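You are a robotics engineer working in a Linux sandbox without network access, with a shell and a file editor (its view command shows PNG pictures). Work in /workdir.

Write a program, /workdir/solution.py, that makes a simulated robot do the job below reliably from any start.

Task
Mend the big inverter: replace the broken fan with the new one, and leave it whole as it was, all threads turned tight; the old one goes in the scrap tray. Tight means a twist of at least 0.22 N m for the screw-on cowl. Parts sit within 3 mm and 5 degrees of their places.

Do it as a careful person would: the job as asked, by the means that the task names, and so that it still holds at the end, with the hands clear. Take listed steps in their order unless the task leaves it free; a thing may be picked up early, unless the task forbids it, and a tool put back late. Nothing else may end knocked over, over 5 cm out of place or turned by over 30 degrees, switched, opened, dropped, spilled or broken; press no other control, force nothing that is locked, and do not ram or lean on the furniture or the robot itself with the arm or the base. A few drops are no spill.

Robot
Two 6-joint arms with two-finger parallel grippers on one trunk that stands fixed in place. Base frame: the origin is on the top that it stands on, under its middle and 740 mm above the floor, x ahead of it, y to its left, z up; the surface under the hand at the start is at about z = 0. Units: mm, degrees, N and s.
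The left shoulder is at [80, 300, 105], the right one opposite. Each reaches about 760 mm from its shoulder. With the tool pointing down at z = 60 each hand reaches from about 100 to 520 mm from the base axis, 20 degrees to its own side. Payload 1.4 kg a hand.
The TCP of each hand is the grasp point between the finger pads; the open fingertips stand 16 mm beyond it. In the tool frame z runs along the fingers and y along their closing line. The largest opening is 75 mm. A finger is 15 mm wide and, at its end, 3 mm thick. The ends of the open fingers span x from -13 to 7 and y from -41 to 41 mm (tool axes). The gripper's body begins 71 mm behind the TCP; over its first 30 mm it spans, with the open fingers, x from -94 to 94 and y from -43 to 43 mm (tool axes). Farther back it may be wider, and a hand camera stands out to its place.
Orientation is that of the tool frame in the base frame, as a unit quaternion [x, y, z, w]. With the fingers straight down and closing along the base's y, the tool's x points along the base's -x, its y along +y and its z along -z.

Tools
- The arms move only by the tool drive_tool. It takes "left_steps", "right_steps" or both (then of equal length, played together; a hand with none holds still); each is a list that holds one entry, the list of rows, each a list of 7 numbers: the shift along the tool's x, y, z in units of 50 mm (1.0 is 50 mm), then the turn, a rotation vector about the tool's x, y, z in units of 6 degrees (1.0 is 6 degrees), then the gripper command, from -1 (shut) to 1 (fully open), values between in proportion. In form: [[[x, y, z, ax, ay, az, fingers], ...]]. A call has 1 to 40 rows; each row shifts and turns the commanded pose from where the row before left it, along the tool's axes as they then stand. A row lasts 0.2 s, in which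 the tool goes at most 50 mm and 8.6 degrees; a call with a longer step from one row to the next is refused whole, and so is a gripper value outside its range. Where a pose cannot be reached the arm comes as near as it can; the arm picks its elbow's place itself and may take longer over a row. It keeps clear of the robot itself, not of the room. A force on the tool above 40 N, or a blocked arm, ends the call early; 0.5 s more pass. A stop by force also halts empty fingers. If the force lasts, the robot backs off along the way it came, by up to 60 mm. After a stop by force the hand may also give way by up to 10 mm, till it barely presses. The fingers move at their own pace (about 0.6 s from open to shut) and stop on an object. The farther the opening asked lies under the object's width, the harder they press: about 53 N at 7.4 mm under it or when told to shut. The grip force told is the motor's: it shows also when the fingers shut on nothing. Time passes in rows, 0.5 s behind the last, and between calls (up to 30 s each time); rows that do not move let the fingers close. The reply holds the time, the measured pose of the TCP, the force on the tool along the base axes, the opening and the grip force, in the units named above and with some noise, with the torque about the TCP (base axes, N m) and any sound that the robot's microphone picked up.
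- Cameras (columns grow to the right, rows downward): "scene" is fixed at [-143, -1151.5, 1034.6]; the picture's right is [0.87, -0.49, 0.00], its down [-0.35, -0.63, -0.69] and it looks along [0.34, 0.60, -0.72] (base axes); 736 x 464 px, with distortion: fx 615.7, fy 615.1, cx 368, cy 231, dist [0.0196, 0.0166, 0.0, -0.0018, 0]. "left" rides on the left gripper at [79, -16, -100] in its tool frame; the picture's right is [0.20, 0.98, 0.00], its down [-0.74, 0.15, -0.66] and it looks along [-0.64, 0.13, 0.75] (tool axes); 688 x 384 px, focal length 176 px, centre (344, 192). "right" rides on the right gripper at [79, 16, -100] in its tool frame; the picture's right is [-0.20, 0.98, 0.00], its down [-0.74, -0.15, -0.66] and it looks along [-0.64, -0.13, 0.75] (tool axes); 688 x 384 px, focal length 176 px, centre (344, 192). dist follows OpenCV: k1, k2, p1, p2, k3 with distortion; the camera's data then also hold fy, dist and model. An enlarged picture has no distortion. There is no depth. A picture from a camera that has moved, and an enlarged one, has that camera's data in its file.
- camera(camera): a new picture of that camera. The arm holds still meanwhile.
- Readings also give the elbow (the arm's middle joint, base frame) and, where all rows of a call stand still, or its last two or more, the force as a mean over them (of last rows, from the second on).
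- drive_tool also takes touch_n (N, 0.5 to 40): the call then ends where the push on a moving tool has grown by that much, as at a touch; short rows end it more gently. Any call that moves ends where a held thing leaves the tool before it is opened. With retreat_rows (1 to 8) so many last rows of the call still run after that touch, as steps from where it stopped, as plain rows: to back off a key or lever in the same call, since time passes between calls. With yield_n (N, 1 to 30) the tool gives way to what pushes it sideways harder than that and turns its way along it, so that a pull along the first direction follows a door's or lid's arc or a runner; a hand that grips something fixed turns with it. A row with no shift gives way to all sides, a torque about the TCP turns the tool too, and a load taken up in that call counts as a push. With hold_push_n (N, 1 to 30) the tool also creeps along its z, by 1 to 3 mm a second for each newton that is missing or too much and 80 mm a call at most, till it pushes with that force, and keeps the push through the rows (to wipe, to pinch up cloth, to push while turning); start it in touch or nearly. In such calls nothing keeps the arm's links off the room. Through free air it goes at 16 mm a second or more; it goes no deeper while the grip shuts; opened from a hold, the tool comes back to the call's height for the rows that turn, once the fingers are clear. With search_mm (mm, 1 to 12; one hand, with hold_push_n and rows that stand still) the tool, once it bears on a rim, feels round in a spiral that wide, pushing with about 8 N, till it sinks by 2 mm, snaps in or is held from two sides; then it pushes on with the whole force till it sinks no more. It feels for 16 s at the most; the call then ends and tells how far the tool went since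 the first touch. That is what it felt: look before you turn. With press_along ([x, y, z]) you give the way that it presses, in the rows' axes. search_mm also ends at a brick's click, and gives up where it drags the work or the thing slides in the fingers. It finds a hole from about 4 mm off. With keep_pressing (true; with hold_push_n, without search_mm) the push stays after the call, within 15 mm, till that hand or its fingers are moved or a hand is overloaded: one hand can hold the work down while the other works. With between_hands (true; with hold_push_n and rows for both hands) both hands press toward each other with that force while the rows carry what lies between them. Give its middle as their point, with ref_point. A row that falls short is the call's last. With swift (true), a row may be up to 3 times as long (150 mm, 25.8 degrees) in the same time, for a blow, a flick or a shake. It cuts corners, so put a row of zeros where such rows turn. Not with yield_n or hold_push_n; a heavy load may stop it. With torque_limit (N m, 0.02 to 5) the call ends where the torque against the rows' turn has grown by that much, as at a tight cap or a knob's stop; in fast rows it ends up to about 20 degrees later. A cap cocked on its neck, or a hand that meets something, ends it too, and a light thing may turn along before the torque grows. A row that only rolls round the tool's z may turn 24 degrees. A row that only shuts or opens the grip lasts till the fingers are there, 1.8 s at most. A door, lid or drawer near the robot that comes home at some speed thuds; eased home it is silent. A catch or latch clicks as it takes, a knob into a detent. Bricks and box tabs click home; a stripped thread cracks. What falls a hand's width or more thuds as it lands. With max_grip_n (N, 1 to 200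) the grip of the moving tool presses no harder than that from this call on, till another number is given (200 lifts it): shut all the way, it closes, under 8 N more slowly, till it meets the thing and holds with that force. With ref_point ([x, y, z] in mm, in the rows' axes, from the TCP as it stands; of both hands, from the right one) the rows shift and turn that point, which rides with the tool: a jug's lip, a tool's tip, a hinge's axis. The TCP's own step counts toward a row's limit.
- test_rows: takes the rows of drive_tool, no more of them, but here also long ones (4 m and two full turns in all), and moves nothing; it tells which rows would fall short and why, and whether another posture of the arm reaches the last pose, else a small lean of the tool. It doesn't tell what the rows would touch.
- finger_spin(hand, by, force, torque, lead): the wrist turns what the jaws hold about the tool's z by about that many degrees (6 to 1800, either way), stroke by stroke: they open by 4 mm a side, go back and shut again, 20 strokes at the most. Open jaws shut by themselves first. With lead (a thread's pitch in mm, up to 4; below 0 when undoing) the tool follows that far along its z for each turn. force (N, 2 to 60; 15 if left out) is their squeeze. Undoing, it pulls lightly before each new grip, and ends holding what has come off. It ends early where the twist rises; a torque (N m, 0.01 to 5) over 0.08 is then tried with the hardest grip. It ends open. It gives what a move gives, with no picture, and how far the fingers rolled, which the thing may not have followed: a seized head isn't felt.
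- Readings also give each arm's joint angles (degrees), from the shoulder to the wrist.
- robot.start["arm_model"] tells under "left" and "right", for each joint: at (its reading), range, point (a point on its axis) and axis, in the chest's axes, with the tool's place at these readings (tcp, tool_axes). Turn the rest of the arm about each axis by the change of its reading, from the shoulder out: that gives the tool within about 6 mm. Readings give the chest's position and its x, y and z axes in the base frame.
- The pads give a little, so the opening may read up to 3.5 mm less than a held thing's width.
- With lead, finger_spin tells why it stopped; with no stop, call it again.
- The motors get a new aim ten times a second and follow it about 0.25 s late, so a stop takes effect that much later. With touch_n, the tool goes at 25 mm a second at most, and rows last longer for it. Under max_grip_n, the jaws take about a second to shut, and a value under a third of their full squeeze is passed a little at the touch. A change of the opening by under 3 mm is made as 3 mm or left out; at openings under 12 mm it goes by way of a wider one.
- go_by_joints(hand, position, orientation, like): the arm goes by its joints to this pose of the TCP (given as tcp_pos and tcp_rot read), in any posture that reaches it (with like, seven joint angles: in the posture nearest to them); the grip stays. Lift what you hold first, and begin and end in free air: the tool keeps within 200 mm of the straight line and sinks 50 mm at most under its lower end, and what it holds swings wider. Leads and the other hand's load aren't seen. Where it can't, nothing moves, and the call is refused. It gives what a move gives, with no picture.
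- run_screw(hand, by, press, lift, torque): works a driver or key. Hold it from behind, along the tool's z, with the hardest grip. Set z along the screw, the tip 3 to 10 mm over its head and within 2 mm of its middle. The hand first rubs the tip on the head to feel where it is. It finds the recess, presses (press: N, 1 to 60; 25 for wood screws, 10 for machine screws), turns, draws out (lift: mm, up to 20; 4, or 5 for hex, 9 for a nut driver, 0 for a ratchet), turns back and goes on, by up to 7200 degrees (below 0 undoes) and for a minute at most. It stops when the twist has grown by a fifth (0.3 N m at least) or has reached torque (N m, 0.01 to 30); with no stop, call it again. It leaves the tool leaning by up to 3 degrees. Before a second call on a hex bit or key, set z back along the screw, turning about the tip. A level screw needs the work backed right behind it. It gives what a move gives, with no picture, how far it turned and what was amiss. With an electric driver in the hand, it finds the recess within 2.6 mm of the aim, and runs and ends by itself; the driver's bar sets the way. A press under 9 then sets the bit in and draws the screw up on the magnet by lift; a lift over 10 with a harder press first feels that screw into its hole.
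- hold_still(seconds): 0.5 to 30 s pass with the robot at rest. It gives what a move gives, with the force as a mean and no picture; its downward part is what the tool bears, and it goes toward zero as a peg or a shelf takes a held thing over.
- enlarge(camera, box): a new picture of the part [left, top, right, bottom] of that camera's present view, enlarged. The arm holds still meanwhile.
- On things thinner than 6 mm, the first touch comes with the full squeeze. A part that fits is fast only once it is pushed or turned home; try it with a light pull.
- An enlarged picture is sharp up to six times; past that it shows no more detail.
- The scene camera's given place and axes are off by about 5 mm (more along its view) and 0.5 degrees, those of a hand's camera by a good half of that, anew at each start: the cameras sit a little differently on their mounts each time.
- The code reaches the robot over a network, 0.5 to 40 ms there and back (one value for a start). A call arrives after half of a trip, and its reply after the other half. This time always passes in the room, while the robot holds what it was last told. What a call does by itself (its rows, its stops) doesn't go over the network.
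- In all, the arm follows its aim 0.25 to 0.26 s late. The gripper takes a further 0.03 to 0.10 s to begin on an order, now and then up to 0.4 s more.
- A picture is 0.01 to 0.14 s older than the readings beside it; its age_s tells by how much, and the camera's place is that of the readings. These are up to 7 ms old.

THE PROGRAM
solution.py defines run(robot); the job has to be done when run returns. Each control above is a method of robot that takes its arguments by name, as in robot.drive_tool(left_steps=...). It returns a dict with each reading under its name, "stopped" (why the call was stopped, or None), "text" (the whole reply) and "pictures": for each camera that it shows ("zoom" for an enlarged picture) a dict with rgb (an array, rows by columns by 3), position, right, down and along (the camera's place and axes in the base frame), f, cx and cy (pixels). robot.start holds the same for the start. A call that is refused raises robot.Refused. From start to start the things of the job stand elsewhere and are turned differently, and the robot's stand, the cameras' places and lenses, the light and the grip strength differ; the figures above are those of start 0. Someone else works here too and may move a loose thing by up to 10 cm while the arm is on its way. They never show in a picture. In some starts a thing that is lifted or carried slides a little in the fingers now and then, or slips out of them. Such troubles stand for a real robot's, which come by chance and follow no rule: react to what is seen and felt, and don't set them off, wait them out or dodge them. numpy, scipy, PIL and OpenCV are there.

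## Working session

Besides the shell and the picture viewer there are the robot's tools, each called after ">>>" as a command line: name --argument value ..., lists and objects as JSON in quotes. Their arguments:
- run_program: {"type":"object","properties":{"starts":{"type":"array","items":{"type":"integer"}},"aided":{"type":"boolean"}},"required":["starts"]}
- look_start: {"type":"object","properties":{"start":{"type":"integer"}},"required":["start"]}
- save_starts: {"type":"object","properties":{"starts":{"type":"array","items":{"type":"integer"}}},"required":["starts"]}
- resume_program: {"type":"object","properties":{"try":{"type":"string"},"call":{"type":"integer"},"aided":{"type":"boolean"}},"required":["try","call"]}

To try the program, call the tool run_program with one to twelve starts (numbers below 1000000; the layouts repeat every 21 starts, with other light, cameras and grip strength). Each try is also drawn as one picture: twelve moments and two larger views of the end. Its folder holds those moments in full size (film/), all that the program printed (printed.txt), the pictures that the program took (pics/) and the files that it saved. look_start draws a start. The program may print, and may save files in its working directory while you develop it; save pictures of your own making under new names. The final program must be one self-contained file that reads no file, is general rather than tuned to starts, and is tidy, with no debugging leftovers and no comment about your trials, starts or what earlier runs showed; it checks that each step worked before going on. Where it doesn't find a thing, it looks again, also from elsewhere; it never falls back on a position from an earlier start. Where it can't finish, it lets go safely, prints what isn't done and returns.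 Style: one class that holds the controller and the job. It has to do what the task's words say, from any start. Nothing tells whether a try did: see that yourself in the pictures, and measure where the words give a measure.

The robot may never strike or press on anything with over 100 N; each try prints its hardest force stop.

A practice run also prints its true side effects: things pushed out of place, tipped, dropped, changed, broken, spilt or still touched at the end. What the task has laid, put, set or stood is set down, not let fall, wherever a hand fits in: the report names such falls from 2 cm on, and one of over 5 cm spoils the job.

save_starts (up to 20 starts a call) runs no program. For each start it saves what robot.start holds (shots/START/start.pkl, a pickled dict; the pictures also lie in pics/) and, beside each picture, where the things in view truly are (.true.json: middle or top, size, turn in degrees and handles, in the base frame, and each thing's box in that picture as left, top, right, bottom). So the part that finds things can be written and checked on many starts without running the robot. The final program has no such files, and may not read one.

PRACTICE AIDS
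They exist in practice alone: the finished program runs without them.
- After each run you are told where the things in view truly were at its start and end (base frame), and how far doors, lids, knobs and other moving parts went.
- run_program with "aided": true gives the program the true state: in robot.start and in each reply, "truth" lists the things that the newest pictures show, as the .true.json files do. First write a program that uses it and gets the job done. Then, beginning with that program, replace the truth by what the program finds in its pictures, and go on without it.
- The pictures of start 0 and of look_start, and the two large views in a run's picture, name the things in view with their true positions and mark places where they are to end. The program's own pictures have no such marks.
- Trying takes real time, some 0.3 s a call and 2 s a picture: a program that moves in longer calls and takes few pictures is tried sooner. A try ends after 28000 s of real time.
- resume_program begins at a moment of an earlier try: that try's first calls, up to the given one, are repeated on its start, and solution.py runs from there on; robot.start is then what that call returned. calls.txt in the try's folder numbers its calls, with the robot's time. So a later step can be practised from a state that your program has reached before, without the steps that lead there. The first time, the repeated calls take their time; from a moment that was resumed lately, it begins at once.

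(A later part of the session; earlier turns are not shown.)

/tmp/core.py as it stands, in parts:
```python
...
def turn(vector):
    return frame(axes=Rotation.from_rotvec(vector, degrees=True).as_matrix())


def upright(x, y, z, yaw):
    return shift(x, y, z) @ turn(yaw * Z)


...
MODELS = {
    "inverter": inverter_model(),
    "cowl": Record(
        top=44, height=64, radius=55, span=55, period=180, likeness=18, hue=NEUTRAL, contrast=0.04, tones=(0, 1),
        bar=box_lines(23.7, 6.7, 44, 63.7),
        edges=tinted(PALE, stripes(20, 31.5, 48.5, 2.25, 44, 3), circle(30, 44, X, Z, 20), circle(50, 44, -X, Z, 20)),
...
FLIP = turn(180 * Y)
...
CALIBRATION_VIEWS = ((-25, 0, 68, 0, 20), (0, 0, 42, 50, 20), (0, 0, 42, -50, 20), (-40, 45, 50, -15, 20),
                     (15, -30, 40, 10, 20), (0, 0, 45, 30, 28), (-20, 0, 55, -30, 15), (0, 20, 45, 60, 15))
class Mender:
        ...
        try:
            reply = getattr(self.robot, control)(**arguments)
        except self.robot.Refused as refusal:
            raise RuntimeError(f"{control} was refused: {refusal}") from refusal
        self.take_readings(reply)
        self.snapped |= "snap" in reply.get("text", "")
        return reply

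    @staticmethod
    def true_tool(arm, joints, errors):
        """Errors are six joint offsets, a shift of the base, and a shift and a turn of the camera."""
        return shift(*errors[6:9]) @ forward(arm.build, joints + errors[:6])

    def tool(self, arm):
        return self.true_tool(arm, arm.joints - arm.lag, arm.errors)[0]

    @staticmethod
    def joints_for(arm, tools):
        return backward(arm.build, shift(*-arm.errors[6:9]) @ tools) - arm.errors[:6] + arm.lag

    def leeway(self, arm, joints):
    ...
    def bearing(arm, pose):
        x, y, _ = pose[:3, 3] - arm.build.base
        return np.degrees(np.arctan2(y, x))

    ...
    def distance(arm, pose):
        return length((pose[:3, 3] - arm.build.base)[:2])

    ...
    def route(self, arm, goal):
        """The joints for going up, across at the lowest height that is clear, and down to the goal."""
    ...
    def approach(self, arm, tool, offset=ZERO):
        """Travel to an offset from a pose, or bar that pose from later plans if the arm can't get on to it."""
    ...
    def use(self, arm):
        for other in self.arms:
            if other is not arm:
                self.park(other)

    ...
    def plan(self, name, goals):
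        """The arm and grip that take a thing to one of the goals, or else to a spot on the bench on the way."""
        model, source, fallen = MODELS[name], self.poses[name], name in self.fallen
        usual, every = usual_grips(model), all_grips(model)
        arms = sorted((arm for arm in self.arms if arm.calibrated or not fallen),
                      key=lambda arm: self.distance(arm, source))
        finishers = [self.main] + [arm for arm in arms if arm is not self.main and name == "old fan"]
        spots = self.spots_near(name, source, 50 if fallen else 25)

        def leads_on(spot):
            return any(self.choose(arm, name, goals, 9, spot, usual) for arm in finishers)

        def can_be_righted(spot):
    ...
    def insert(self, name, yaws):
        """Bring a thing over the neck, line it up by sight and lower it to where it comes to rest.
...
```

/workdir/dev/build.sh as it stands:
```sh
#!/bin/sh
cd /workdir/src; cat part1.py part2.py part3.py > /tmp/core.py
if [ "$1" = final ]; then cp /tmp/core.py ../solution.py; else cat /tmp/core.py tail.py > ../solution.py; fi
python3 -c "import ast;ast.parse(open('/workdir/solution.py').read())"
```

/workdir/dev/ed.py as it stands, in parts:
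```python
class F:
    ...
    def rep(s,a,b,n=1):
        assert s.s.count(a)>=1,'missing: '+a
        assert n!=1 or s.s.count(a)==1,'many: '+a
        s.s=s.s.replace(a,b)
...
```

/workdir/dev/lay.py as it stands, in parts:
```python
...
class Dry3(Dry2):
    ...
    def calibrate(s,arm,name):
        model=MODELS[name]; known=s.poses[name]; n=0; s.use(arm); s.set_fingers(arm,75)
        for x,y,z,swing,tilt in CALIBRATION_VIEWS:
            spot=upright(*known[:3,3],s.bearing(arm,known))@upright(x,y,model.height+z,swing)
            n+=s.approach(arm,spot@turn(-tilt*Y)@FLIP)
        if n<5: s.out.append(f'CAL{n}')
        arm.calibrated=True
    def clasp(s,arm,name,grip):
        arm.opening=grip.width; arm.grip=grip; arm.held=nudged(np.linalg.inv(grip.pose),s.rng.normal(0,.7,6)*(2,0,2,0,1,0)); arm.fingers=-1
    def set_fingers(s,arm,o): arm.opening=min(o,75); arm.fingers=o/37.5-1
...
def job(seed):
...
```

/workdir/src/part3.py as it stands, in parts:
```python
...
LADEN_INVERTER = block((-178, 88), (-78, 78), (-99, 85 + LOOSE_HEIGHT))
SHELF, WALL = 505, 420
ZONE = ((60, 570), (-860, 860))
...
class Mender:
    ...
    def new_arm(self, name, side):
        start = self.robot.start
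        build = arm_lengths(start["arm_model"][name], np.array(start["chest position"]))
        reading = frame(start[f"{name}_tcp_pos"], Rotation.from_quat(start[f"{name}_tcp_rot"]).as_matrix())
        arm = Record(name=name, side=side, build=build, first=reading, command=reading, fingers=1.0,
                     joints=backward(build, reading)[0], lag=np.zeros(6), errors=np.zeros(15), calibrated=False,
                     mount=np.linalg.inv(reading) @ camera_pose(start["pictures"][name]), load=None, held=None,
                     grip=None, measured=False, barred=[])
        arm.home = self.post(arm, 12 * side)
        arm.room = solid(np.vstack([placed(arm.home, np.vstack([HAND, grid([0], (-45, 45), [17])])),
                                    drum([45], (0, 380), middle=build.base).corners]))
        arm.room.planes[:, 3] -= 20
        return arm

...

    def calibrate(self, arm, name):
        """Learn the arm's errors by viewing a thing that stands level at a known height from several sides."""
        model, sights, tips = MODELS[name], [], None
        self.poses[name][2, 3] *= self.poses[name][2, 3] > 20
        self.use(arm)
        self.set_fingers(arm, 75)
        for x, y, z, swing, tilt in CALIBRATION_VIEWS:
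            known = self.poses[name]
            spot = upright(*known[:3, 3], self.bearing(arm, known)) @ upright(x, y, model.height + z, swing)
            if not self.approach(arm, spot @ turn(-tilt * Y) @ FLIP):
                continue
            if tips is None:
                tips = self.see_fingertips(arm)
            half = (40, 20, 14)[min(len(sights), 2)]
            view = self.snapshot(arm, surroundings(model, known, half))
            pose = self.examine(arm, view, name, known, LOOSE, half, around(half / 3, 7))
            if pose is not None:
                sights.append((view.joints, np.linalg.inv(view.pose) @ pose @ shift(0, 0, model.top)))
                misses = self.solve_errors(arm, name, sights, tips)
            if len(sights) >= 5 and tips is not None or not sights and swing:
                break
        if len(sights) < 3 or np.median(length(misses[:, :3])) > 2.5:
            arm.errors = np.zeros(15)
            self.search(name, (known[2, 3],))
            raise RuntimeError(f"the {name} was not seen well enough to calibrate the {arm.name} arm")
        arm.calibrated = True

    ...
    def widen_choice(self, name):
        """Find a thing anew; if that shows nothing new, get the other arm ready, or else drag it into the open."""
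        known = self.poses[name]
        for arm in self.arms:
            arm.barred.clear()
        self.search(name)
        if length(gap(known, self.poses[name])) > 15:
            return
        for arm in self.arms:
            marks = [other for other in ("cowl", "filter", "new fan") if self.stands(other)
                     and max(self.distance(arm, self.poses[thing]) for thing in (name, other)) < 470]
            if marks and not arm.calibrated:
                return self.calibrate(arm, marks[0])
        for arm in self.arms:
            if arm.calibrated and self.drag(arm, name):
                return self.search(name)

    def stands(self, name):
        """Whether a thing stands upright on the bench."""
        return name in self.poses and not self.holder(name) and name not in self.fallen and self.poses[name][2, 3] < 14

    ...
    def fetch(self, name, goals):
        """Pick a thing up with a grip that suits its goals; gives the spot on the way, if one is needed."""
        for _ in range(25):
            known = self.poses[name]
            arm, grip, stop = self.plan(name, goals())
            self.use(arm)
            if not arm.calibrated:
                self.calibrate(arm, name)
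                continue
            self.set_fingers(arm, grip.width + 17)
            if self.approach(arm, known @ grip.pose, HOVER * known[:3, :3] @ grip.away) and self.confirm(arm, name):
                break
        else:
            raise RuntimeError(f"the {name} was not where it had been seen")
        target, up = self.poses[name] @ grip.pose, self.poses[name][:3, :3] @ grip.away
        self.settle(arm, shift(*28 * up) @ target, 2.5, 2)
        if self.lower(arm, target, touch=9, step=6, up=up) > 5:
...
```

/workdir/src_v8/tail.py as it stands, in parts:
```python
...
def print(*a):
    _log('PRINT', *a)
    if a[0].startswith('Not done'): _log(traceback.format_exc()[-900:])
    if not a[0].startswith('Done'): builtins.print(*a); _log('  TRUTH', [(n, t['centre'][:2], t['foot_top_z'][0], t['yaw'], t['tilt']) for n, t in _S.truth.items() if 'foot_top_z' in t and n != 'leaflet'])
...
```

```bash
cd /workdir; cat > dev/cal.py <<'E'
import sys,os; sys.path.insert(0,'/workdir/dev'); os.environ['WIDE']='0.25'
import lay
from lay import *
def cal(s,arm,name):
    model=MODELS[name]; known=s.poses[name]; s.use(arm); s.set_fingers(arm,75); res=[]
    for x,y,z,swing,tilt in CALIBRATION_VIEWS:
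        spot=upright(*known[:3,3],s.bearing(arm,known))@upright(x,y,model.height+z,swing)@turn(-tilt*Y)@FLIP
        try: s.route(arm,spot); why='route ok'
        except RuntimeError as e: why=str(e)[:12]
        res.append((s.approach(arm,spot),why))
    if arm is not s.main: print(arm.name,name,round(s.distance(arm,known)),res, {n:(round(s.distance(arm,p))) for n,p in s.poses.items()})
    arm.calibrated=True
Dry3.calibrate=cal
for seed in (618,703,712,725,806,860): print(job(seed)[:4])
E
timeout 500 python3 dev/cal.py; cat dev/mc.py | head -60
```

```text
left new fan 505 [(False, 'no clear way'), (False, 'no clear way'), (False, 'no clear way'), (True, 'route ok'), (False, 'no clear way'), (False, 'no clear way'), (False, 'no clear way'), (False, 'no clear way')] {'inverter': 658, 'new fan': 505, 'tray': 931, 'cowl': 487, 'filter': 775, 'old fan': 931}
(1, 618, 'neck 275,-321,155 fan 112,-202,-164 tray 267,-608,-95', ['rput', 'rput', 'rput', 'lput'])
left new fan 107 [(False, 'a pose is be'), (False, 'a pose is be'), (False, 'a pose is be'), (False, 'no clear way'), (False, 'a pose is be'), (False, 'a pose is be'), (False, 'a pose is be'), (False, 'a pose is be')] {'inverter': 579, 'new fan': 107, 'tray': 883, 'cowl': 741, 'filter': 450, 'old fan': 883}
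(1, 703, 'neck 326,-215,-100 fan 104,203,119 tray 403,-513,-119', ['rput', 'rput', 'rput', 'lput'])
left new fan 140 [(False, 'a pose is be'), (False, 'route ok'), (True, 'route ok'), (False, 'no clear way'), (False, 'no clear way'), (False, 'a pose is be'), (False, 'route ok'), (True, 'route ok')] {'inverter': 451, 'new fan': 140, 'tray': 937, 'cowl': 288, 'filter': 271, 'old fan': 937}
(1, 712, 'neck 244,-112,100 fan 167,209,-53 tray 243,-619,-63', ['rput', 'rput', 'rput', 'lput'])
left new fan 155 [(False, 'a pose is be'), (True, 'route ok'), (True, 'route ok'), (False, 'no clear way'), (True, 'route ok'), (False, 'a pose is be'), (False, 'route ok'), (True, 'route ok')] {'inverter': 571, 'new fan': 155, 'tray': 965, 'cowl': 741, 'filter': 426, 'old fan': 965}
(1, 725, 'neck 306,-215,-109 fan 170,191,-137 tray 220,-651,-124', ['rput', 'rput', 'rput', 'lput'])
left new fan 135 [(False, 'a pose is be'), (False, 'a pose is be'), (False, 'route ok'), (False, 'no clear way'), (False, 'a pose is be'), (False, 'a pose is be'), (False, 'a pose is be'), (True, 'route ok')] {'inverter': 531, 'new fan': 135, 'tray': 947, 'cowl': 346, 'filter': 357, 'old fan': 947}
(1, 806, 'neck 377,-126,40 fan 145,195,-158 tray 354,-601,-64', ['rput', 'rput', 'rput', 'lput'])
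left new fan 160 [(False, 'a pose is be'), (True, 'route ok'), (True, 'route ok'), (False, 'no clear way'), (True, 'route ok'), (False, 'a pose is be'), (False, 'route ok'), (True, 'route ok')] {'inverter': 539, 'new fan': 160, 'tray': 795, 'cowl': 399, 'filter': 708, 'old fan': 795}
(1, 860, 'neck 278,-193,-56 fan 166,181,-106 tray 268,-467,-112', ['rput', 'rput', 'rput', 'lput'])
"""Monte Carlo: parts moved by the other worker; can they still be taken?"""
import sys,os; os.environ['OMP_NUM_THREADS']='1'; os.environ['OPENBLAS_NUM_THREADS']='1'; sys.path.insert(0,'/workdir/dev')
from sim import *
import copy
class Dry2(Dry):
    def calibrate(s,arm,name): arm.calibrated=True; s.out.append('cal')
    def drag(s,arm,name):
        s.t0=None; r=Mender.drag(s,arm,name)
        if r: s.poses[name]=shift(*s.step)@s.poses[name]; s.out.append('drag')
        return r
    def line(s,arm,tool,step):
        if abs(step[2])<1 and length(step)>40: s.step=step*.8
        return Mender.line(s,arm,tool,step)
    def settle(s,arm,tool,*a): s.glide(arm,tool)
def job(a):
    s,N=a; rng=np.random.default_rng(s); m=mk(s); m.__class__=Dry2; m.rng=rng; m.out=[]; m.bad=0; m.low=99; m.main.calibrated=True
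    for a in m.arms: m.drive(a,m.within_reach(a,a.home)[None])
    res=[]; spots={}
    for n in('cowl','filter'):
        m.poses[n]=m.poses['inverter']@shift(0,0,MODELS[n].seat); m.set_aside(n); spots[n]=m.poses[n][:2,3].round().tolist()
    m.poses['old fan']=m.poses['tray']@shift(0,0,4)
    for n,yaws in(('new fan',[(0,0),(180,0)]),('filter',[(y,0) for y in range(0,360,60)]),('cowl',[(y,0) for y in range(0,360,15)])):
        pts=np.vstack([p.corners for p in MODELS[n].solids]); 
        for k in range(N+1):
            for _ in range(200):
                p=frame(turn(rng.uniform(0,360)*Z)[:3,0]*rng.uniform(50,100)*(k>0))@m.poses[n]
                P=placed(p,pts); fixed=[(np.eye(4),drum([50],(0,90)))]+[(np.eye(4),drum([45],(0,90),middle=a.build.base)) for a in m.arms]
                if k==0 or m.clearance(P,m.things(n)+fixed)>5 and m.clearance(p[None,:3,3]+10*Z,m.things(n))>25 and P[:,0].min()>20 and abs(P[:,1]).max()<(850 if P[0,1]*m.main.side>0 else 440): break
            d=copy.deepcopy(m); d.poses[n]=p; d.out=[]; ok=0
            for _ in range(3):
                try: arm=d.take(n,lambda:d.seats(n,yaws)); d.deliver(arm,d.seats(n,yaws),45); ok=1; break
                except RuntimeError as e: d.out.append('!'+str(e)[:14])
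            res.append((s,n,ok,p[:2,3].round().astype(int).tolist(),' '.join(d.out),k))
        m.poses[n]=m.poses['inverter']@shift(0,0,MODELS[n].seat)
    return res,spots
if __name__=='__main__':
    from multiprocessing import Pool
    N=int(sys.argv[1]); L=[int(x) for x in sys.argv[2:]] or range(21); tot={}
    with Pool(2) as P:
        for res,spots in P.imap(job,[(s,N) for s in L]):
            print(res[0][0],*[f'{n[0]}{p[0]:.0f},{p[1]:.0f}' for n,p in spots.items()],'nom',[r[4] for r in res if r[5]==0][0],'|',*[f'{r[1][0]}{r[3][0]},{r[3][1]}{r[4][-15:][:9]}' for r in res if not r[2]][:6],flush=True)
            for r in res: tot.setdefault(r[1],[]).append(r[2])
    print({n:f'{len(v)-sum(v)}/{len(v)}' for n,v in tot.items()})
```

```bash
cd /workdir; pkill -f dev/lay.py; cp -r src src_v9; cat > /tmp/e.py <<'E'
import sys; sys.path.insert(0,'/workdir/dev')
from ed import F
with F('part3.py') as f:
    f.rep("grip=None, measured=False, barred=[])","grip=None, measured=False, barred=[], tried=[])")
    f.rep('''    def calibrate(self, arm, name):
        """Learn the arm's errors by viewing a thing that stands level at a known height from several sides."""
        model, sights, tips = MODELS[name], [], None
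''','''    def marks(self, arm):
        """The things on the bench on which an arm can be calibrated, the nearest first."""
        distances = {name: self.distance(arm, self.poses[name]) for name in ("cowl", "filter", "new fan")
                     if self.stands(name)}
        return [name for name in sorted(distances, key=distances.get) if distances[name] < REACH]

    def calibrate(self, arm, *marks):
        """Learn the arm's errors by viewing the least tried of some things, which stand level, from several sides."""
        name = min(marks, key=arm.tried.count)
        model, sights, tips = MODELS[name], [], None
        arm.tried.append(name)
''')
    f.rep('''            marks = [other for other in ("cowl", "filter", "new fan") if self.stands(other)
                     and max(self.distance(arm, self.poses[thing]) for thing in (name, other)) < 470]
            if marks and not arm.calibrated:
                return self.calibrate(arm, marks[0])
''','''            if not arm.calibrated and self.marks(arm) and self.distance(arm, self.poses[name]) < REACH:
                return self.calibrate(arm, *self.marks(arm))
''')
    f.rep('''                self.calibrate(arm, name)
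                continue''','''                self.calibrate(arm, name, *self.marks(arm))
                continue''')
    f.rep("SHELF, WALL = 505, 420","SHELF, WALL, REACH = 505, 420, 470")
E
python3 /tmp/e.py; dev/build.sh; python3 - <<'E'
import re
s=open('/workdir/dev/lay.py').read()
s=s.replace("def calibrate(s,arm,name):\n","def calibrate(s,arm,*marks):\n        name=min(marks,key=arm.tried.count); arm.tried.append(name)\n")
s=s.replace("if n<5: s.out.append(f'CAL{n}')\n","if n<5: s.out.append(f'CAL{n}')\n        if n<3: raise RuntimeError('cal')\n")
open('/workdir/dev/lay.py','w').write(s)
s=open('/workdir/dev/mc.py').read().replace("def calibrate(s,arm,name)","def calibrate(s,arm,*name)")
open('/workdir/dev/mc.py','w').write(s)
E
cat > dev/cal.py <<'E'
import sys,os; sys.path.insert(0,'/workdir/dev'); os.environ['WIDE']='0.25'
from lay import *
for seed in (618,703,712,725,806,860,800): print(job(seed)[:4])
E
timeout 500 python3 dev/cal.py
```

```text
(0, 618, 'neck 275,-321,155 fan 112,-202,-164 tray 267,-608,-95', ['rput', 'rput', 'rput', 'CAL1', '!fit_new_fan:cal', 'CAL1', '!fit_new_fan:cal', 'CAL1', '!fit_new_fan:cal', 'CAL1', '!fit_new_fan:cal'])
(1, 703, 'neck 326,-215,-100 fan 104,203,119 tray 403,-513,-119', ['rput', 'rput', 'rput', 'CAL0', '!fit_new_fan:cal', 'lput'])
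(1, 712, 'neck 244,-112,100 fan 167,209,-53 tray 243,-619,-63', ['rput', 'rput', 'rput', 'CAL2', '!fit_new_fan:cal', 'LEE-2', 'lput'])
(1, 725, 'neck 306,-215,-109 fan 170,191,-137 tray 220,-651,-124', ['rput', 'rput', 'rput', 'CAL4', 'lput'])
(1, 806, 'neck 377,-126,40 fan 145,195,-158 tray 354,-601,-64', ['rput', 'rput', 'rput', 'CAL1', '!fit_new_fan:cal', 'lput'])
(1, 860, 'neck 278,-193,-56 fan 166,181,-106 tray 268,-467,-112', ['rput', 'rput', 'rput', 'CAL4', 'lput'])
(1, 800, 'neck 392,-237,-95 fan 108,-227,147 tray 229,-505,-50', ['rput', 'rput', 'rput', 'drag', '!fit_new_fan:no grip on the new fan was w'])
```

```bash
cd /workdir; sed -n 1,270p src/part1.py
```

```text
"""Mend the big inverter: cowl off, filter out, change the fan, filter in, cowl on tight.

Lengths are in mm and angles in degrees. A pose is a 4 x 4 matrix. The frame of a thing lies in
the middle of its underside, x along its grip bar; that of the inverter lies under its neck.
"""
from contextlib import suppress
from types import SimpleNamespace as Record

import cv2
import numpy as np
from numpy.lib.stride_tricks import sliding_window_view
from scipy.ndimage import gaussian_filter1d, maximum_filter
from scipy.optimize import least_squares
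from scipy.spatial import ConvexHull
from scipy.spatial.distance import cdist
from scipy.spatial.transform import Rotation

X, Y, Z = np.eye(3)
ZERO = np.zeros(3)


def frame(position=(0, 0, 0), axes=np.eye(3)):
    pose = np.eye(4)
    pose[:3, :3], pose[:3, 3] = axes, position
    return pose


def shift(x, y, z):
    return frame((x, y, z))


def turn(vector):
    return frame(axes=Rotation.from_rotvec(vector, degrees=True).as_matrix())


def upright(x, y, z, yaw):
    return shift(x, y, z) @ turn(yaw * Z)


def nudged(pose, step):
    """The pose shifted by step[:3] and turned about its own origin by step[3:]."""
    return frame(pose[:3, 3] + step[:3], turn(step[3:])[:3, :3] @ pose[:3, :3])


def gap(start, end):
    """The step that nudges one pose to another."""
    spin = Rotation.from_matrix(end[:3, :3] @ start[:3, :3].T).as_rotvec(degrees=True)
    return np.r_[end[:3, 3] - start[:3, 3], spin]


def placed(pose, points):
    """Points of a frame, or of each in a stack of frames, in the frame that the pose is given in."""
    return points @ np.swapaxes(pose[..., :3, :3], -1, -2) + pose[..., None, :3, 3]


def heading(pose):
    return np.degrees(np.arctan2(pose[1, 0], pose[0, 0]))


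def lean(pose):
    return np.degrees(np.arccos(np.clip(pose[2, 2], -1, 1)))


def wrapped(angle, period=360):
    return (angle + period / 2) % period - period / 2


def length(vectors):
    return np.linalg.norm(vectors, axis=-1)


def grid(*ranges):
    return np.stack(np.meshgrid(*ranges, indexing="ij"), -1).reshape(-1, len(ranges)).astype(float)


def around(half, step):
    return step * np.arange(-round(half / step), round(half / step) + 1)


def solid(corners):
    """A convex body, as its corners and the planes of its faces."""
    corners = np.array(corners, float)
    return Record(corners=corners, planes=np.unique(ConvexHull(corners).equations.round(5), axis=0))


def block(xs, ys, zs):
    return solid(grid(xs, ys, zs))


def drum(radii, zs, angles=range(0, 360, 20), middle=(0, 0)):
    radius, angle, z = grid(radii, np.radians(angles), zs).T
    return solid(np.c_[middle[0] + radius * np.cos(angle), middle[1] + radius * np.sin(angle), z])


def wall(inner, outer, zs):
    return [drum((inner, outer), zs, (angle, angle + 15, angle + 30)) for angle in range(0, 360, 30)]


def edge(start, end, lighter, faces=(Z, Z), count=1):
    """Samples of an edge: point, direction, way to its lighter side, two normals that must face the camera."""
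    start, end = np.array(start, float), np.array(end, float)
    return np.array([[start + (end - start) * (i + 0.5) / count, (end - start) / length(end - start), lighter, *faces]
                     for i in range(count)])


def tinted(tint, *edges):
    """Edges with a sixth row: the weights of red, green and blue by which one side is lighter (0: either)."""
    edges = np.vstack(edges)
    return np.concatenate([edges, np.tile(tint, (len(edges), 1, 1))], axis=1)


def spun(count, *edges):
    """Edges repeated evenly round z."""
    return np.vstack([np.vstack(edges) @ turn(360 * i / count * Z)[:3, :3].T for i in range(count)])


def circle(radius, z, lighter, face=Z, count=48):
    return spun(count, edge((radius, -1, z), (radius, 1, z), lighter, (face, face)))


def outline(half_x, half_y, z, outward, facing=0, step=4, corner=2):
    """A rectangle, lighter outside (outward 1) or inside (-1), of walls that face the camera (1) or not (-1)."""
    return spun(2, *[edge(out * side - along * (half - corner) + z * Z, out * side + along * (half - corner) + z * Z,
                          outward * out, (facing * out if facing else Z, Z), round(2 * (half - corner) / step))
                     for out, side, along, half in ((X, half_x, Y, half_y), (Y, half_y, X, half_x))])


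def silhouette(half, height, outward):
    """The outline of a square box against what lies behind it."""
    uprights = [edge((half, side * half, 2), (half, side * half, height - 2), outward * side * Y, (X, -side * Y), 7)
                for side in (1, -1)]
    return np.vstack([outline(half, half, height, outward, -1), outline(half, half, 0, outward, 1), spun(4, *uprights)])


def stripes(count, inner, outer, half_width, z, samples):
    return spun(count, *[edge((inner, side * half_width, z), (outer, side * half_width, z), -side * Y, count=samples)
                         for side in (1, -1)])


def box_lines(half_x, half_y, low, high, step=1):
    """The twelve edges of a box, each as its own set of samples."""
    lines = [((x, -half_y, z), (x, half_y, z)) for x in (-half_x, half_x) for z in (low, high)]
    lines += [((-half_x, y, z), (half_x, y, z)) for y in (-half_y, half_y) for z in (low, high)]
    lines += [((x, y, low), (x, y, high)) for x in (-half_x, half_x) for y in (-half_y, half_y)]
    return [edge(start, end, (1, 1, 1), (ZERO, ZERO), round(length(np.subtract(end, start))))[2:-2:step]
            for start, end in lines]


def cup_form(radius, top, yaws, marks, *edges):
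    """A cup with its mouth down, as it looks from any side; the marks tell how it is turned.

    It can rest on its handle and, unless it is flat, on its wall.
    """
    flat, sides = top < radius / 2, range(0, 360, 30)
    flanks = [edge((radius, 0, 2), (radius, 0, top - 2), X, (turn(-side * Z)[:3, 0], -turn(side * Z)[:3, 0]), top // 5)
              for side in (3.2, -3.2)]
    rings = [circle(radius, 0, X, ZERO, 64), circle(radius - 4, 0, X, -Z, 64), circle(radius - 4, top - 4, X, -Z),
             circle(radius - 0.6, top - 0.6, X, ZERO, 64)]
    return Record(edges=tinted(ZERO, spun(72, *flanks), *rings, *edges), marks=tinted(ZERO, *marks), yaws=yaws,
                  turns=range(0, 360, 6), sides=sides, half=radius, hollow=True, flat=flat,
                  rests=[(180, 0)] + [(90, side) for side in sides if not flat],
                  solids=[drum([radius], (top - 4, top)), *wall(radius - 3, radius, (0, top))])


PALE, BLUE, BROWN = (0, 0.5, 0.5), (0, 0, 1), (1.3, 0, -0.9)
RED, YELLOW, NEUTRAL = (1, -0.5, -0.5), (0.2, 0.8, -1), (-1, 0, 1)


def fan_model(hue, tones, *edges):
    hole, bar = circle(27.9, 25, X), (17.7, 5.7, 25, 40.7)
    solids = [block((-30, 30), (-30, 30), (0, 25)), block((-18, 18), (-6, 6), (25, 41))]
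    form = Record(edges=tinted(ZERO, *box_lines(30, 30, 0, 25, 4), hole, circle(27.9, 0, X, -Z)), solids=solids[:1],
                  marks=tinted(ZERO, *box_lines(*bar, 3), spun(2, edge((-26, 2.5, 0), (26, 2.5, 0), Y, (-Z, -Z), 14))),
                  yaws=np.arange(0, 90, 15), turns=range(0, 360, 90), sides=range(0, 360, 90), half=30, hollow=False,
                  flat=False, rests=[*grid([90], range(0, 360, 90)), *grid([127], (0, 180)), *grid([146], (90, 270))])
    return Record(
        top=25, height=41, radius=34, span=42, period=180, likeness=90, hue=hue, contrast=0.04, tones=tones, form=form,
        edges=np.vstack([tinted(PALE, hole[abs(hole[:, 0, 1]) > 8]), *edges]), bar=box_lines(*bar), solids=solids,
        entry=86, seat=55, rest=57, hold=35.5, widths=(12, 36), grips=range(0, 360, 90), rise=50, parallax=0)


def inverter_model():
    body = [block((-178, -31), (-78, 78), (0, 85)), block((31, 88), (-78, 78), (0, 85)),
            block((-31, 31), (31, 78), (0, 85)), block((-31, 31), (-78, -31), (0, 85))]
    lid = outline(125, 75.6, 85, -1, 0, 10)
    lid[:, 0, 0] -= 45
    edges = tinted(RED, lid, outline(35, 35, 85, 1), circle(50.3, 98, X, -X, 96), circle(50.3, 85, X, X, 96))
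    return Record(top=85, radius=70, span=62, period=360, likeness=360, hue=None, bar=[], edges=edges,
                  solids=body + wall(46.7, 50.3, (85, 98)))


MODELS = {
    "inverter": inverter_model(),
    "cowl": Record(
        top=44, height=64, radius=55, span=55, period=180, likeness=18, hue=NEUTRAL, contrast=0.04, tones=(0, 1),
        bar=box_lines(23.7, 6.7, 44, 63.7),
        edges=tinted(PALE, stripes(20, 31.5, 48.5, 2.25, 44, 3), circle(30, 44, X, Z, 20), circle(50, 44, -X, Z, 20)),
        solids=[drum([55], (0, 44)), block((-24, 24), (-7, 7), (44, 64))],
        form=cup_form(55, 44, (0, 6, 12), box_lines(23.7, 6.7, 44, 63.7, 2), stripes(20, 31.5, 48.5, 2.25, 44, 3)),
        entry=98, seat=86, rest=92, hold=55.5, widths=(14, 48), grips=range(0, 360, 90), rise=42, parallax=1.4),
    "filter": Record(
        top=19, height=34, radius=45, span=45, period=60, likeness=60, hue=(-0.6, 0, 1), contrast=0.04, tones=(0.75, 9),
        bar=[], edges=tinted(PALE, stripes(6, 11, 39, 1.6, 19.8, 6), circle(40.9, 19, X), circle(45.1, 19, -X, -X)),
        solids=[drum([45], (0, 19)), drum([9], (19, 34))],
        form=cup_form(45, 19, (0, 15, 30, 45), [circle(9, 34, X, ZERO, 16)],
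                      stripes(6, 11, 39, 1.6, 19.8, 5), circle(41, 19, X)),
        entry=98, seat=85, rest=85, hold=30, widths=(17, 17), grips=range(0, 360, 30), rise=36, parallax=0.9),
    "old fan": fan_model(NEUTRAL, (0.3, 9), tinted(BLUE, silhouette(30, 25, -1))),
    "new fan": fan_model((-1.5, 0, 1), (0, 1), tinted(BROWN, silhouette(30, 25, 1)),
                         tinted(PALE, outline(30, 30, 24.6, -1, 1))),
    "tray": Record(
        top=30, radius=60, span=90, period=180, likeness=180, hue=(0, 1, -1), contrast=0.3, bar=[],
        edges=tinted(YELLOW, outline(70, 60, 30, -1, -1, 6, 10), outline(68, 58, 1, -1, 1, 6, 10)),
        solids=[block((-68, 68), (-58, 58), (1, 4))] + [block((s * 66, s * 68), (-58, 58), (1, 30)) for s in (1, -1)]
        + [block((-68, 68), (s * 56, s * 58), (1, 30)) for s in (1, -1)]),
}


def middle_of(model, pose):
    return pose[:3, 3] + model.top / 2 * pose[:3, 2]


def finger_points(opening, sides=(1, -1)):
    depth, back, out, side = grid(np.linspace(0, 1, 5), (0, 0.5, 1), (0, 1), sides).T
    return np.c_[5 - back * (12.5 + 63.5 * depth), side * (opening / 2 + out * (3.5 + 20.5 * depth)), 17 - 75 * depth]


def finger_solids(opening):
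    return [solid(finger_points(opening, [side])) for side in (1, -1)]


def finger_shape(opening, camera_side):
    """The outlines of the far and the near fingertip, as the hand's camera sees them."""
    outlines = {-1: [(-25.1, 0.6, -5.1), (-7.2, 0.8, 16.6), (4.6, 1.05, 16.8), (4.7, 2.75, 16.8), (3.9, 6, 4.3),
                     (2.95, 9.05, -7.4)],
                1: [(-24.8, 0.75, -4.9), (-5.75, 0.65, 17.6), (4.1, 1.5, 16.45), (4.15, 3.2, 16.45), (3.8, 5.85, 4.25),
                    (2.75, 8.55, -7.5)]}
    edges = []
    for nearness, corners in outlines.items():
        side = nearness * camera_side
        corners = (np.array(corners) + (0, opening / 2, 0)) * (1, side, 1)
        lighter = (-side * Y, -side * Y, Z, side * Y, side * Y)
        for start, end, way, count in zip(corners, corners[1:], lighter, (10, 4, 2, 6, 6)):
            edges.append(edge(start + 0.1 * (end - start), end - 0.1 * (end - start), way, (-Z, -Z), count))
    return Record(edges=tinted((1, 0, 0), *edges), solids=[])


def camera_pose(picture):
    axes = Rotation.from_matrix(np.array([picture["right"], picture["down"], picture["along"]]).T).as_matrix()
    return frame(picture["position"], axes)


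def view_of(picture, pose):
    return Record(rgb=np.asarray(picture["rgb"], np.float32), pose=pose, dist=picture.get("dist"),
                  focal=np.array([picture["f"], picture.get("fy", picture["f"])]),
                  centre=np.array([picture["cx"], picture["cy"]]))


def project(view, points):
    local = (points - view.pose[:3, 3]) @ view.pose[:3, :3]
    flat = local[..., :2] / np.maximum(local[..., 2:], 1)
    if view.dist is not None:
        square = np.minimum((flat ** 2).sum(-1, keepdims=True), 4)
        flat = flat * (1 + square * (view.dist[0] + square * view.dist[1]))
    return flat * view.focal + view.centre


def pixels_per_mm(view, point):
    return view.focal[0] / max((point - view.pose[:3, 3]) @ view.pose[:3, 2], 30)
```

```bash
cd /workdir; sed -n 270,509p src/part1.py; cat src/part2.py
```

```text
def sample(image, pixels, outside=0.0):
    """The image at rows and columns of pixel places."""
    pixels = np.clip(pixels, -9, 9999).astype(np.float32)
    return np.concatenate([cv2.remap(image, part, None, cv2.INTER_LINEAR, borderValue=(outside,) * 4)
                           for part in np.array_split(pixels, len(pixels) // 30000 + 1)])


def hidden(eye, points, bodies):
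    """Which points lie behind one of the bodies, a list of (pose, solid, slack)."""
    covered = np.zeros(len(points), bool)
    for pose, body, slack in bodies:
        normals = body.planes[:, :3] @ pose[:3, :3].T
        height = (points - pose[:3, 3]) @ normals.T + body.planes[:, 3] - slack
        rate = (eye - points) @ normals.T + 1e-9
        enters = np.where(rate < 0, -height / rate, 0).max(1)
        leaves = np.where(rate > 0, -height / rate, 1).min(1)
        covered |= np.maximum(enters, 0) < np.minimum(leaves, 1)
    return covered


def visible(view, pose, shape, bodies=()):
    """The samples of a shape's edges that neither it nor other bodies hide."""
    rays = np.linalg.solve(pose, view.pose[:, 3])[:3] - shape.edges[:, 0]
    faces = shape.edges[:, 3:5]
    edges = shape.edges[((rays[:, None] * faces).sum(2) >= 0.01 * length(rays)[:, None] * length(faces)).all(1)]
    points, bodies = placed(pose, edges[:, 0]), [(pose, part, -0.8) for part in shape.solids] + list(bodies)
    pixels = project(view, points)
    inside = ((pixels > 4) & (pixels < np.array(view.rgb.shape[1::-1]) - 5)).all(1)
    return edges[inside & ~hidden(view.pose[:3, 3], points, bodies)]


def edge_pixels(view, pose, edges):
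    """Where the samples fall in the picture, and the unit steps across to their lighter sides."""
    pixels, ahead, aside = (project(view, placed(pose, edges[:, 0] + 0.1 * way))
                            for way in (0, edges[:, 1], edges[:, 2]))
    across = (ahead - pixels)[:, ::-1] * (-1, 1)
    across *= (np.sign((across * (aside - pixels)).sum(1)) / (length(across) + 1e-12))[:, None]
    return pixels, across


def slope_fields(view, blur):
    """The slopes of each colour along the picture's rows and columns, as shares of the brightness."""
    smooth = cv2.GaussianBlur(view.rgb, (0, 0), blur)
    return [np.gradient(smooth, axis=axis) * np.float32(blur) / (smooth.mean(2, keepdims=True) + 15) for axis in (1, 0)]


def match(view, fields, pose, shape, offsets, bodies=()):
    """How well (up to 1) the edges lie on the picture's slopes, for the pose shifted by each of the offsets."""
    edges = visible(view, pose, shape, bodies)
    if len(edges) < 6:
        return np.zeros(len(offsets))
    across = edge_pixels(view, pose, edges)[1]
    pixels = project(view, placed(pose, edges[:, 0]) + offsets[:, None])
    right, down = (np.einsum("ijk,jk->ij", sample(field, pixels), edges[:, 5]) for field in fields)
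    return ((right * across[:, 0] + down * across[:, 1]) / (np.hypot(right, down) + 0.06)).sum(1) / (len(edges) + 6)


def find_edges(view, pose, edges, reach):
    """For each sample the nearby point of the picture where it gets lighter fastest, and how clearly."""
    pixels, across = edge_pixels(view, pose, edges)
    steps = around(reach + 3, 0.5)
    lines = pixels[:, None] + steps[:, None] * across[:, None]
    colours = np.mean([sample(view.rgb, lines + side * across[:, None, ::-1] * (-1, 1)) for side in around(2, 1)], 0)
    slopes = 2 * gaussian_filter1d(colours, 1.8, axis=1, order=1)
    slopes = (slopes * edges[:, None, 5]).sum(2) if edges[:, 5].any() else length(slopes) / 1.7
    favoured = slopes * np.exp(-0.35 * (steps / reach) ** 2)
    best, row = favoured[:, 6:-6].argmax(1) + 6, np.arange(len(edges))
    before, peak, after = (slopes[row, best + i] for i in (-1, 0, 1))
    offset = steps[best] + 0.25 * np.clip((before - after) / np.minimum(before - 2 * peak + after, -1e-6), -2, 2)
    clarity = peak / (colours[row, best].mean(1) + 15) * (peak + 0.2 >= np.maximum(before, after))
    return pixels + offset[:, None] * across, across, np.clip((clarity - 0.008) / 0.04, 0, 1)


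def fit(view, pose, shape, spread, bodies=(), reach=3.0):
    """Fit a shape to a picture, from a pose that is known to within spread (six values).

    Gives the pose, the share of the visible samples that lie on an edge, and their number.
    """
    prior, firmness = pose, np.diag(np.array(spread, float) ** -2)
    scale = pixels_per_mm(view, placed(pose, shape.edges[:, 0]).mean(0))
    for span in np.maximum([reach * scale, 0.7 * reach * scale, 0.4 * reach * scale, 3, 2], 2):
        shown = visible(view, pose, shape, bodies)
        if len(shown) < 12:
            return prior, 0.0, 0
        found, across, clarity = find_edges(view, pose, shown, span)
        for narrowing in (2, 3, 4.5, 6):
            points = placed(pose, shown[:, 0])
            pixels = project(view, points)
            misses = ((found - pixels) * across).sum(1)
            rates = np.stack([((project(view, points + 0.01 * way) - pixels) * across).sum(1) for way in (X, Y, Z)], 1)
            rates = 100 * np.c_[rates, np.radians(np.cross(points - pose[:3, 3], rates))]
            noise = max(0.8, span / narrowing)
            weighted = rates.T * clarity / (1 + (misses / noise) ** 2) ** 2 / noise ** 2
            pose = nudged(pose, np.linalg.solve(weighted @ rates + firmness,
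                                                weighted @ misses + firmness @ gap(pose, prior)))
    good = (abs(misses) < max(1.2, 0.4 * scale)) & (clarity > 0.1)
    return pose, good.mean(), int(good.sum())


def blobs(view, model, z, xs, ys, step=4.0):
    """Places, best first, where a patch of the thing's hue and size stands out on all sides."""
    xs, ys = (np.arange(low - 120, high + 120, step) for low, high in (xs, ys))
    points = grid(xs, ys, [z + model.top]).reshape(len(xs), len(ys), 3)
    hues = cv2.GaussianBlur(np.log(view.rgb + 8) @ np.float32(model.hue), (0, 0), 1)
    plan = sample(hues, project(view, points), np.nan)
    plan[np.isnan(plan)] = np.median(hues)
    x, y = np.meshgrid(*[around(1.6 * model.radius + 16, step)] * 2, indexing="ij")
    radius, sector = np.hypot(x, y), np.arctan2(y, x) // (np.pi / 4) % 8
    ring = (radius > 1.6 * model.radius) & (radius < 1.6 * model.radius + 16)
    inner, *outer = (cv2.filter2D(plan, -1, (mask / mask.sum()).astype(np.float32))
                     for mask in [radius < 0.9 * model.radius] + [ring & (sector == i) for i in range(8)])
    contrast = inner - np.sort(outer, axis=0)[2:7].mean(0)
    border = round(120 / step)
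    peaks = (contrast == maximum_filter(contrast, round(model.radius / step))) & (contrast > model.contrast)
    peaks[:border] = peaks[-border:] = peaks[:, :border] = peaks[:, -border:] = False
    order = np.argsort(-contrast[peaks])
    return points[peaks][order] - model.top * Z, contrast[peaks][order]


def bar_evidence(view, pose, model, bodies):
    """How clearly the picture shows lines, lighter or darker, where the grip bar has its edges."""
    total, step = 0.0, pixels_per_mm(view, pose[:3, 3] + model.top * Z) / 4
    for line in model.bar:
        shown = visible(view, pose, Record(edges=line, solids=model.solids), bodies)
        if len(shown) > 3:
            pixels, across = edge_pixels(view, pose, shown)
            grey = sample(view.rgb, pixels[:, None] + around(8, 1)[:, None] * step * across[:, None]).mean(2)
            slopes = gaussian_filter1d(np.log(grey + 10), 1.5, axis=1, order=1)[:, 4:-4]
            agreement = abs((slopes / (abs(slopes) + 0.005)).mean(0)).max()
            total += length(pixels[-1] - pixels[0]) * (agreement - 0.4)
    return total


def recognise(view, model, guesses, offsets, spread, bodies=(), enough=0.6):
    """The thing's pose, fitted from the likeliest of the shifted guesses, or None where it isn't there."""
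    fields = slope_fields(view, max(1.3 * pixels_per_mm(view, guesses[0][:3, 3] + model.top * Z), 1))
    scores = np.array([match(view, fields, guess, model, offsets, bodies) for guess in guesses])
    turns, fits = np.array([gap(guesses[0], guess)[3:] for guess in guesses]), []
    for _ in range(4):
        guess, offset = np.unravel_index(scores.argmax(), scores.shape)
        pose = shift(*offsets[offset]) @ guesses[guess]
        for reach in (3, 2):
            pose, share, count = fit(view, pose, model, spread, bodies, reach)
        fits.append((share * count / (count + 6), share >= enough and count >= 22, pose))
        if share > 0.85 and count > 40:
            break
        scores[np.ix_(length(turns - turns[guess]) < 9, length(offsets - offsets[offset]) < 5)] = -1
    _, found, pose = max(fits, key=lambda entry: entry[0])
    return pose if found else None


def along_bar(view, pose, model, bodies):
    """Of the turns in which a thing's body looks alike, that which its grip bar shows."""
    turns = [pose @ turn(angle * Z) for angle in range(0, model.period, model.likeness)]
    return max(turns, key=lambda turned: bar_evidence(view, turned, model, bodies))


def grain(view, blur):
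    """The direction of sharp edges, whichever side is lighter, as cosine and sine of twice their angle."""
    blur = max(blur, 1)
    right, down = (fine - broad / 3 for fine, broad in zip(slope_fields(view, blur), slope_fields(view, 3 * blur)))
    strength = (right ** 2 + down ** 2).mean(2, keepdims=True) + 0.012 ** 2
    return np.dstack([(right ** 2 - down ** 2).mean(2), 2 * (right * down).mean(2)]) / strength


def edge_grain(view, pose, edges):
    """Where the samples fall in the picture, the grain they should find there, and weights that undo their crowding."""
    pixels, across = edge_pixels(view, pose, edges)
    apart = cdist(pixels, pixels) / pixels_per_mm(view, pose[:3, 3])
    ways = np.c_[across[:, 0] ** 2 - across[:, 1] ** 2, 2 * across.prod(1)]
    return pixels, ways, 1 / np.maximum(1 - apart / 5, 0).sum(1)


def likely_attitudes(view, model, middle):
    """Out of all attitudes of a thing near a point, the distinct poses that suit the picture best."""
    scale, reach, trials = pixels_per_mm(view, middle), 11, []
    cell, ray = 3 * scale, (middle - view.pose[:3, 3]) / length(middle - view.pose[:3, 3])
    field = cv2.GaussianBlur(grain(view, 0.8 * scale), (0, 0), 2.2 * scale)
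    field = cv2.resize(field, None, fx=1 / cell, fy=1 / cell, interpolation=cv2.INTER_AREA)
    windows = sliding_window_view(np.pad(field, [(reach, reach + 1)] * 2 + [(0, 0)]), [2 * reach + 1] * 2, (0, 1))
    for index, yaw in grid(range(300), model.form.yaws):
        attitude = (upright(*middle, 137.508 * index) @ turn(np.degrees(np.arccos(1 - (index + 0.5) / 150)) * Y)
                    @ upright(0, 0, -model.top / 2, yaw))
        edges = visible(view, attitude, model.form)
        for depth in (-16, 0, 16, 32):
            pose = frame(depth * ray) @ attitude
            pixels, ways, weights = edge_grain(view, pose, edges)
            columns, rows = np.clip((pixels + 0.5) / cell, 0, field.shape[1::-1]).astype(int).T
            scores = np.tensordot(ways * weights[:, None], windows[rows, columns], 2) / np.sqrt(weights.sum() + 10)
            offset = np.subtract(np.unravel_index(scores.argmax(), scores.shape), reach)[::-1] * cell
            trials.append((scores.max(), frame(view.pose[:3, :2] @ offset / pixels_per_mm(view, pose[:3, 3])) @ pose))
    poses = []
    for _, pose in sorted(trials, key=lambda trial: -trial[0])[:500]:
        if all(length(pose[:3, 3] - other[:3, 3]) > 15 or pose[:3, 2] @ other[:3, 2] < 0.95 for other in poses):
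            poses.append(pose)
    return poses[:12]


def redness(view, points):
    """The share of the points at which the picture shows the inverter's red."""
    colours = sample(view.rgb, project(view, points)[None])[0]
    return np.mean(colours @ RED > 0.25 * colours.sum(1))


def tone(view, points):
    """How light the picture is at the points, against the whole of it; blue tells it best on the brown bench."""
    return np.median(sample(view.rgb, project(view, points)[None])[0, :, 2]) / np.median(view.rgb.mean(2))


def recognise_tumbled(view, model, guess, bodies):
    """The pose of a thing that lies in any attitude near a guess, or None where it isn't there."""
    middle = middle_of(model, guess)
    field = grain(view, 0.35 * pixels_per_mm(view, middle))
    marked = Record(edges=np.vstack([model.form.edges, model.form.marks]), solids=model.form.solids + model.solids[1:])

    def support(pose, shape):
        edges = visible(view, pose, shape, bodies)
        if len(edges) == 0:
            return 0.0, 0.0
        pixels, ways, weights = edge_grain(view, pose, edges)
        agreement = weights @ (sample(field, pixels[None])[0] * ways).sum(1)
        return agreement - 0.3 * weights.sum(), agreement / (weights.sum() + 20)

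    def ranked(poses, shape):
        for reach in (4, 2.5, 1.5):
            poses = [fit(view, pose, shape, [10] * 6, bodies, reach)[0] for pose in poses]
        return sorted(poses, key=lambda pose: support(pose, shape), reverse=True)

    def by_marks(pose):
        turns = [pose @ flip @ turn(angle * Z) for flip in (np.eye(4), shift(0, 0, model.top) @ turn(180 * Y))
                 for angle in model.form.turns]
        return max(turns, key=lambda turned: support(turned, marked)[0] - 0.03 * length(gap(guess, turned)[3:]))

    best = ranked(map(by_marks, ranked([guess, *likely_attitudes(view, model, middle)], model.form)[:5]), marked)[0]
    for steps in np.random.default_rng(0).normal(0, 4, (4, 10, 6)):
        best = ranked([best, *(nudged(best, step) for step in steps)], marked)[0]
    best = by_marks(best)
    return best if support(best, marked)[1] > 0.48 else None


FLIP = turn(180 * Y)


def arm_lengths(model, chest):
    """The arm's base and link vectors, read off its model at the posture with the tool straight down."""
    joints, pose, points = (0, 1, 3, 4, 5, 6), np.eye(4), []
    for joint, angle in zip(joints, (0, 0, 90, 90, 90, 0)):
        point, axis = np.array(model["point"][joint]), np.array(model["axis"][joint])
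        points.append(placed(pose, point[None])[0])
        pose = pose @ frame(point) @ turn(axis / length(axis) * (angle - model["at"][joint])) @ frame(-point)
    tcp = placed(pose, np.array([model["tcp"]]))[0]
    base, wrist = points[0] * (1, 1, 0), np.r_[points[5][:2], points[4][2]]
    links = np.diff([base, *points[1:4], wrist], axis=0) * (1, 0, 1)
    limits = np.array(model["range"], float)[list(joints)]
    limits[0], limits[2, 0] = np.array([-1, 1]) * abs(limits[0]).min(), 26
    return Record(base=base + chest, links=links, offset=(tcp - wrist) * (-1, 0, -1), limits=limits)


def skeleton(build, joints):
    """The places of the base, the shoulder, the elbow and the two wrist joints, for rows of joint angles."""
    q = np.atleast_2d(joints)
    pitches = np.cumsum(np.c_[np.zeros(len(q)), q[:, 1:4] - (0, 90, 90)], axis=1)
    links = [Rotation.from_euler("ZY", np.c_[q[:, 0], pitch], degrees=True).apply(link)
             for pitch, link in zip(pitches.T, build.links)]
    return build.base + np.cumsum([np.zeros((len(q), 3)), *links], axis=0)


def forward(build, joints):
    """The tool's poses for rows of joint angles."""
    q = np.atleast_2d(joints)
    axes = (Rotation.from_euler("ZY", np.c_[q[:, 0], q[:, 1:4].sum(1) - 180], degrees=True)
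            * Rotation.from_euler("XZ", np.c_[90 - q[:, 4], -q[:, 5]], degrees=True)).as_matrix() @ FLIP[:3, :3]
    poses = np.tile(np.eye(4), (len(q), 1, 1))
    poses[:, :3, :3], poses[:, :3, 3] = axes, skeleton(build, q)[-1] + axes @ build.offset
    return poses


def backward(build, poses):
    """Rows of joint angles for the tool's poses; an arm that is too short is left stretched."""
    poses = np.reshape(poses, (-1, 4, 4))
    wrist = poses[:, :3, 3] - poses[:, :3, :3] @ build.offset - build.base
    swing = np.degrees(np.arctan2(wrist[:, 1], wrist[:, 0]))
    local = Rotation.from_rotvec(np.outer(-swing, Z), degrees=True).as_matrix() @ poses[:, :3, :3] @ FLIP[:3, :3]
    pitch = np.arctan2(local[:, 0, 2], local[:, 2, 2])
    side = np.degrees(np.arcsin(np.clip(local[:, 1, 2], -1, 1)))
    roll = np.degrees(np.arctan2(local[:, 1, 0], local[:, 1, 1]))
    shoulder, upper, fore, hand = build.links @ (1, 0, -1j)
    span = length(wrist[:, :2]) - 1j * wrist[:, 2] - shoulder - hand * np.exp(1j * pitch)
    bend = np.arccos(np.clip((abs(span) ** 2 - abs(upper) ** 2 - abs(fore) ** 2) / (2 * abs(upper * fore)), -1, 1))
    elbow = bend - np.angle(fore / upper)
    lift = np.angle(span / (upper + fore * np.exp(1j * elbow)))
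    lift, elbow, pitch = np.degrees([lift, elbow, pitch])
    return np.c_[swing, lift, elbow + 90, pitch - lift - elbow + 90, 90 + side, -roll]
```

```bash
cd /workdir; cat > /tmp/e.py <<'E'
import sys; sys.path.insert(0,'/workdir/dev')
from ed import F
with F('part3.py') as f:
    f.rep("if arm.calibrated or not fallen),","if arm.calibrated or self.can_calibrate(arm) and not fallen),")
    f.rep("if not arm.calibrated and self.marks(arm) and","if self.can_calibrate(arm) and self.marks(arm) and")
    f.rep('''    def marks(self, arm):''','''    @staticmethod
    def can_calibrate(arm):
        return not arm.calibrated and len(arm.tried) < 4

    def marks(self, arm):''')
E
python3 /tmp/e.py; dev/build.sh; sed -i 's/for _ in range(4):/for _ in range(10):/' dev/lay.py; timeout 500 python3 dev/cal.py; awk 'length>120' /tmp/core.py
```

```text
(1, 618, 'neck 275,-321,155 fan 112,-202,-164 tray 267,-608,-95', ['rput', 'rput', 'rput', 'CAL1', '!fit_new_fan:cal', 'CAL1', '!fit_new_fan:cal', 'CAL1', '!fit_new_fan:cal', 'CAL1', '!fit_new_fan:cal', 'drag', '!fit_new_fan:no grip on the new fan was w'])
(1, 703, 'neck 326,-215,-100 fan 104,203,119 tray 403,-513,-119', ['rput', 'rput', 'rput', 'CAL0', '!fit_new_fan:cal', 'lput'])
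(1, 712, 'neck 244,-112,100 fan 167,209,-53 tray 243,-619,-63', ['rput', 'rput', 'rput', 'CAL2', '!fit_new_fan:cal', 'LEE-2', 'lput'])
(1, 725, 'neck 306,-215,-109 fan 170,191,-137 tray 220,-651,-124', ['rput', 'rput', 'rput', 'CAL4', 'lput'])
(1, 806, 'neck 377,-126,40 fan 145,195,-158 tray 354,-601,-64', ['rput', 'rput', 'rput', 'CAL1', '!fit_new_fan:cal', 'lput'])
(1, 860, 'neck 278,-193,-56 fan 166,181,-106 tray 268,-467,-112', ['rput', 'rput', 'rput', 'CAL4', 'lput'])
(1, 800, 'neck 392,-237,-95 fan 108,-227,147 tray 229,-505,-50', ['rput', 'rput', 'rput', 'drag', '!fit_new_fan:no grip on the new fan was w'])
```

```bash
cd /workdir; dev/build.sh final; cp -r src src_v10; wc -l solution.py; python3 -m pyflakes solution.py 2>&1 | head; grep -n "#" solution.py | head
```

```text
1836 solution.py
python3.13: No module named pyflakes
667:    # Readings and the arms' own errors
731:    # Room to move
782:    # Moving
938:    # Seeing
1265:    # Choosing grips and places
1398:    # Taking and placing
1601:    # The cowl's thread
1694:    # The job
```

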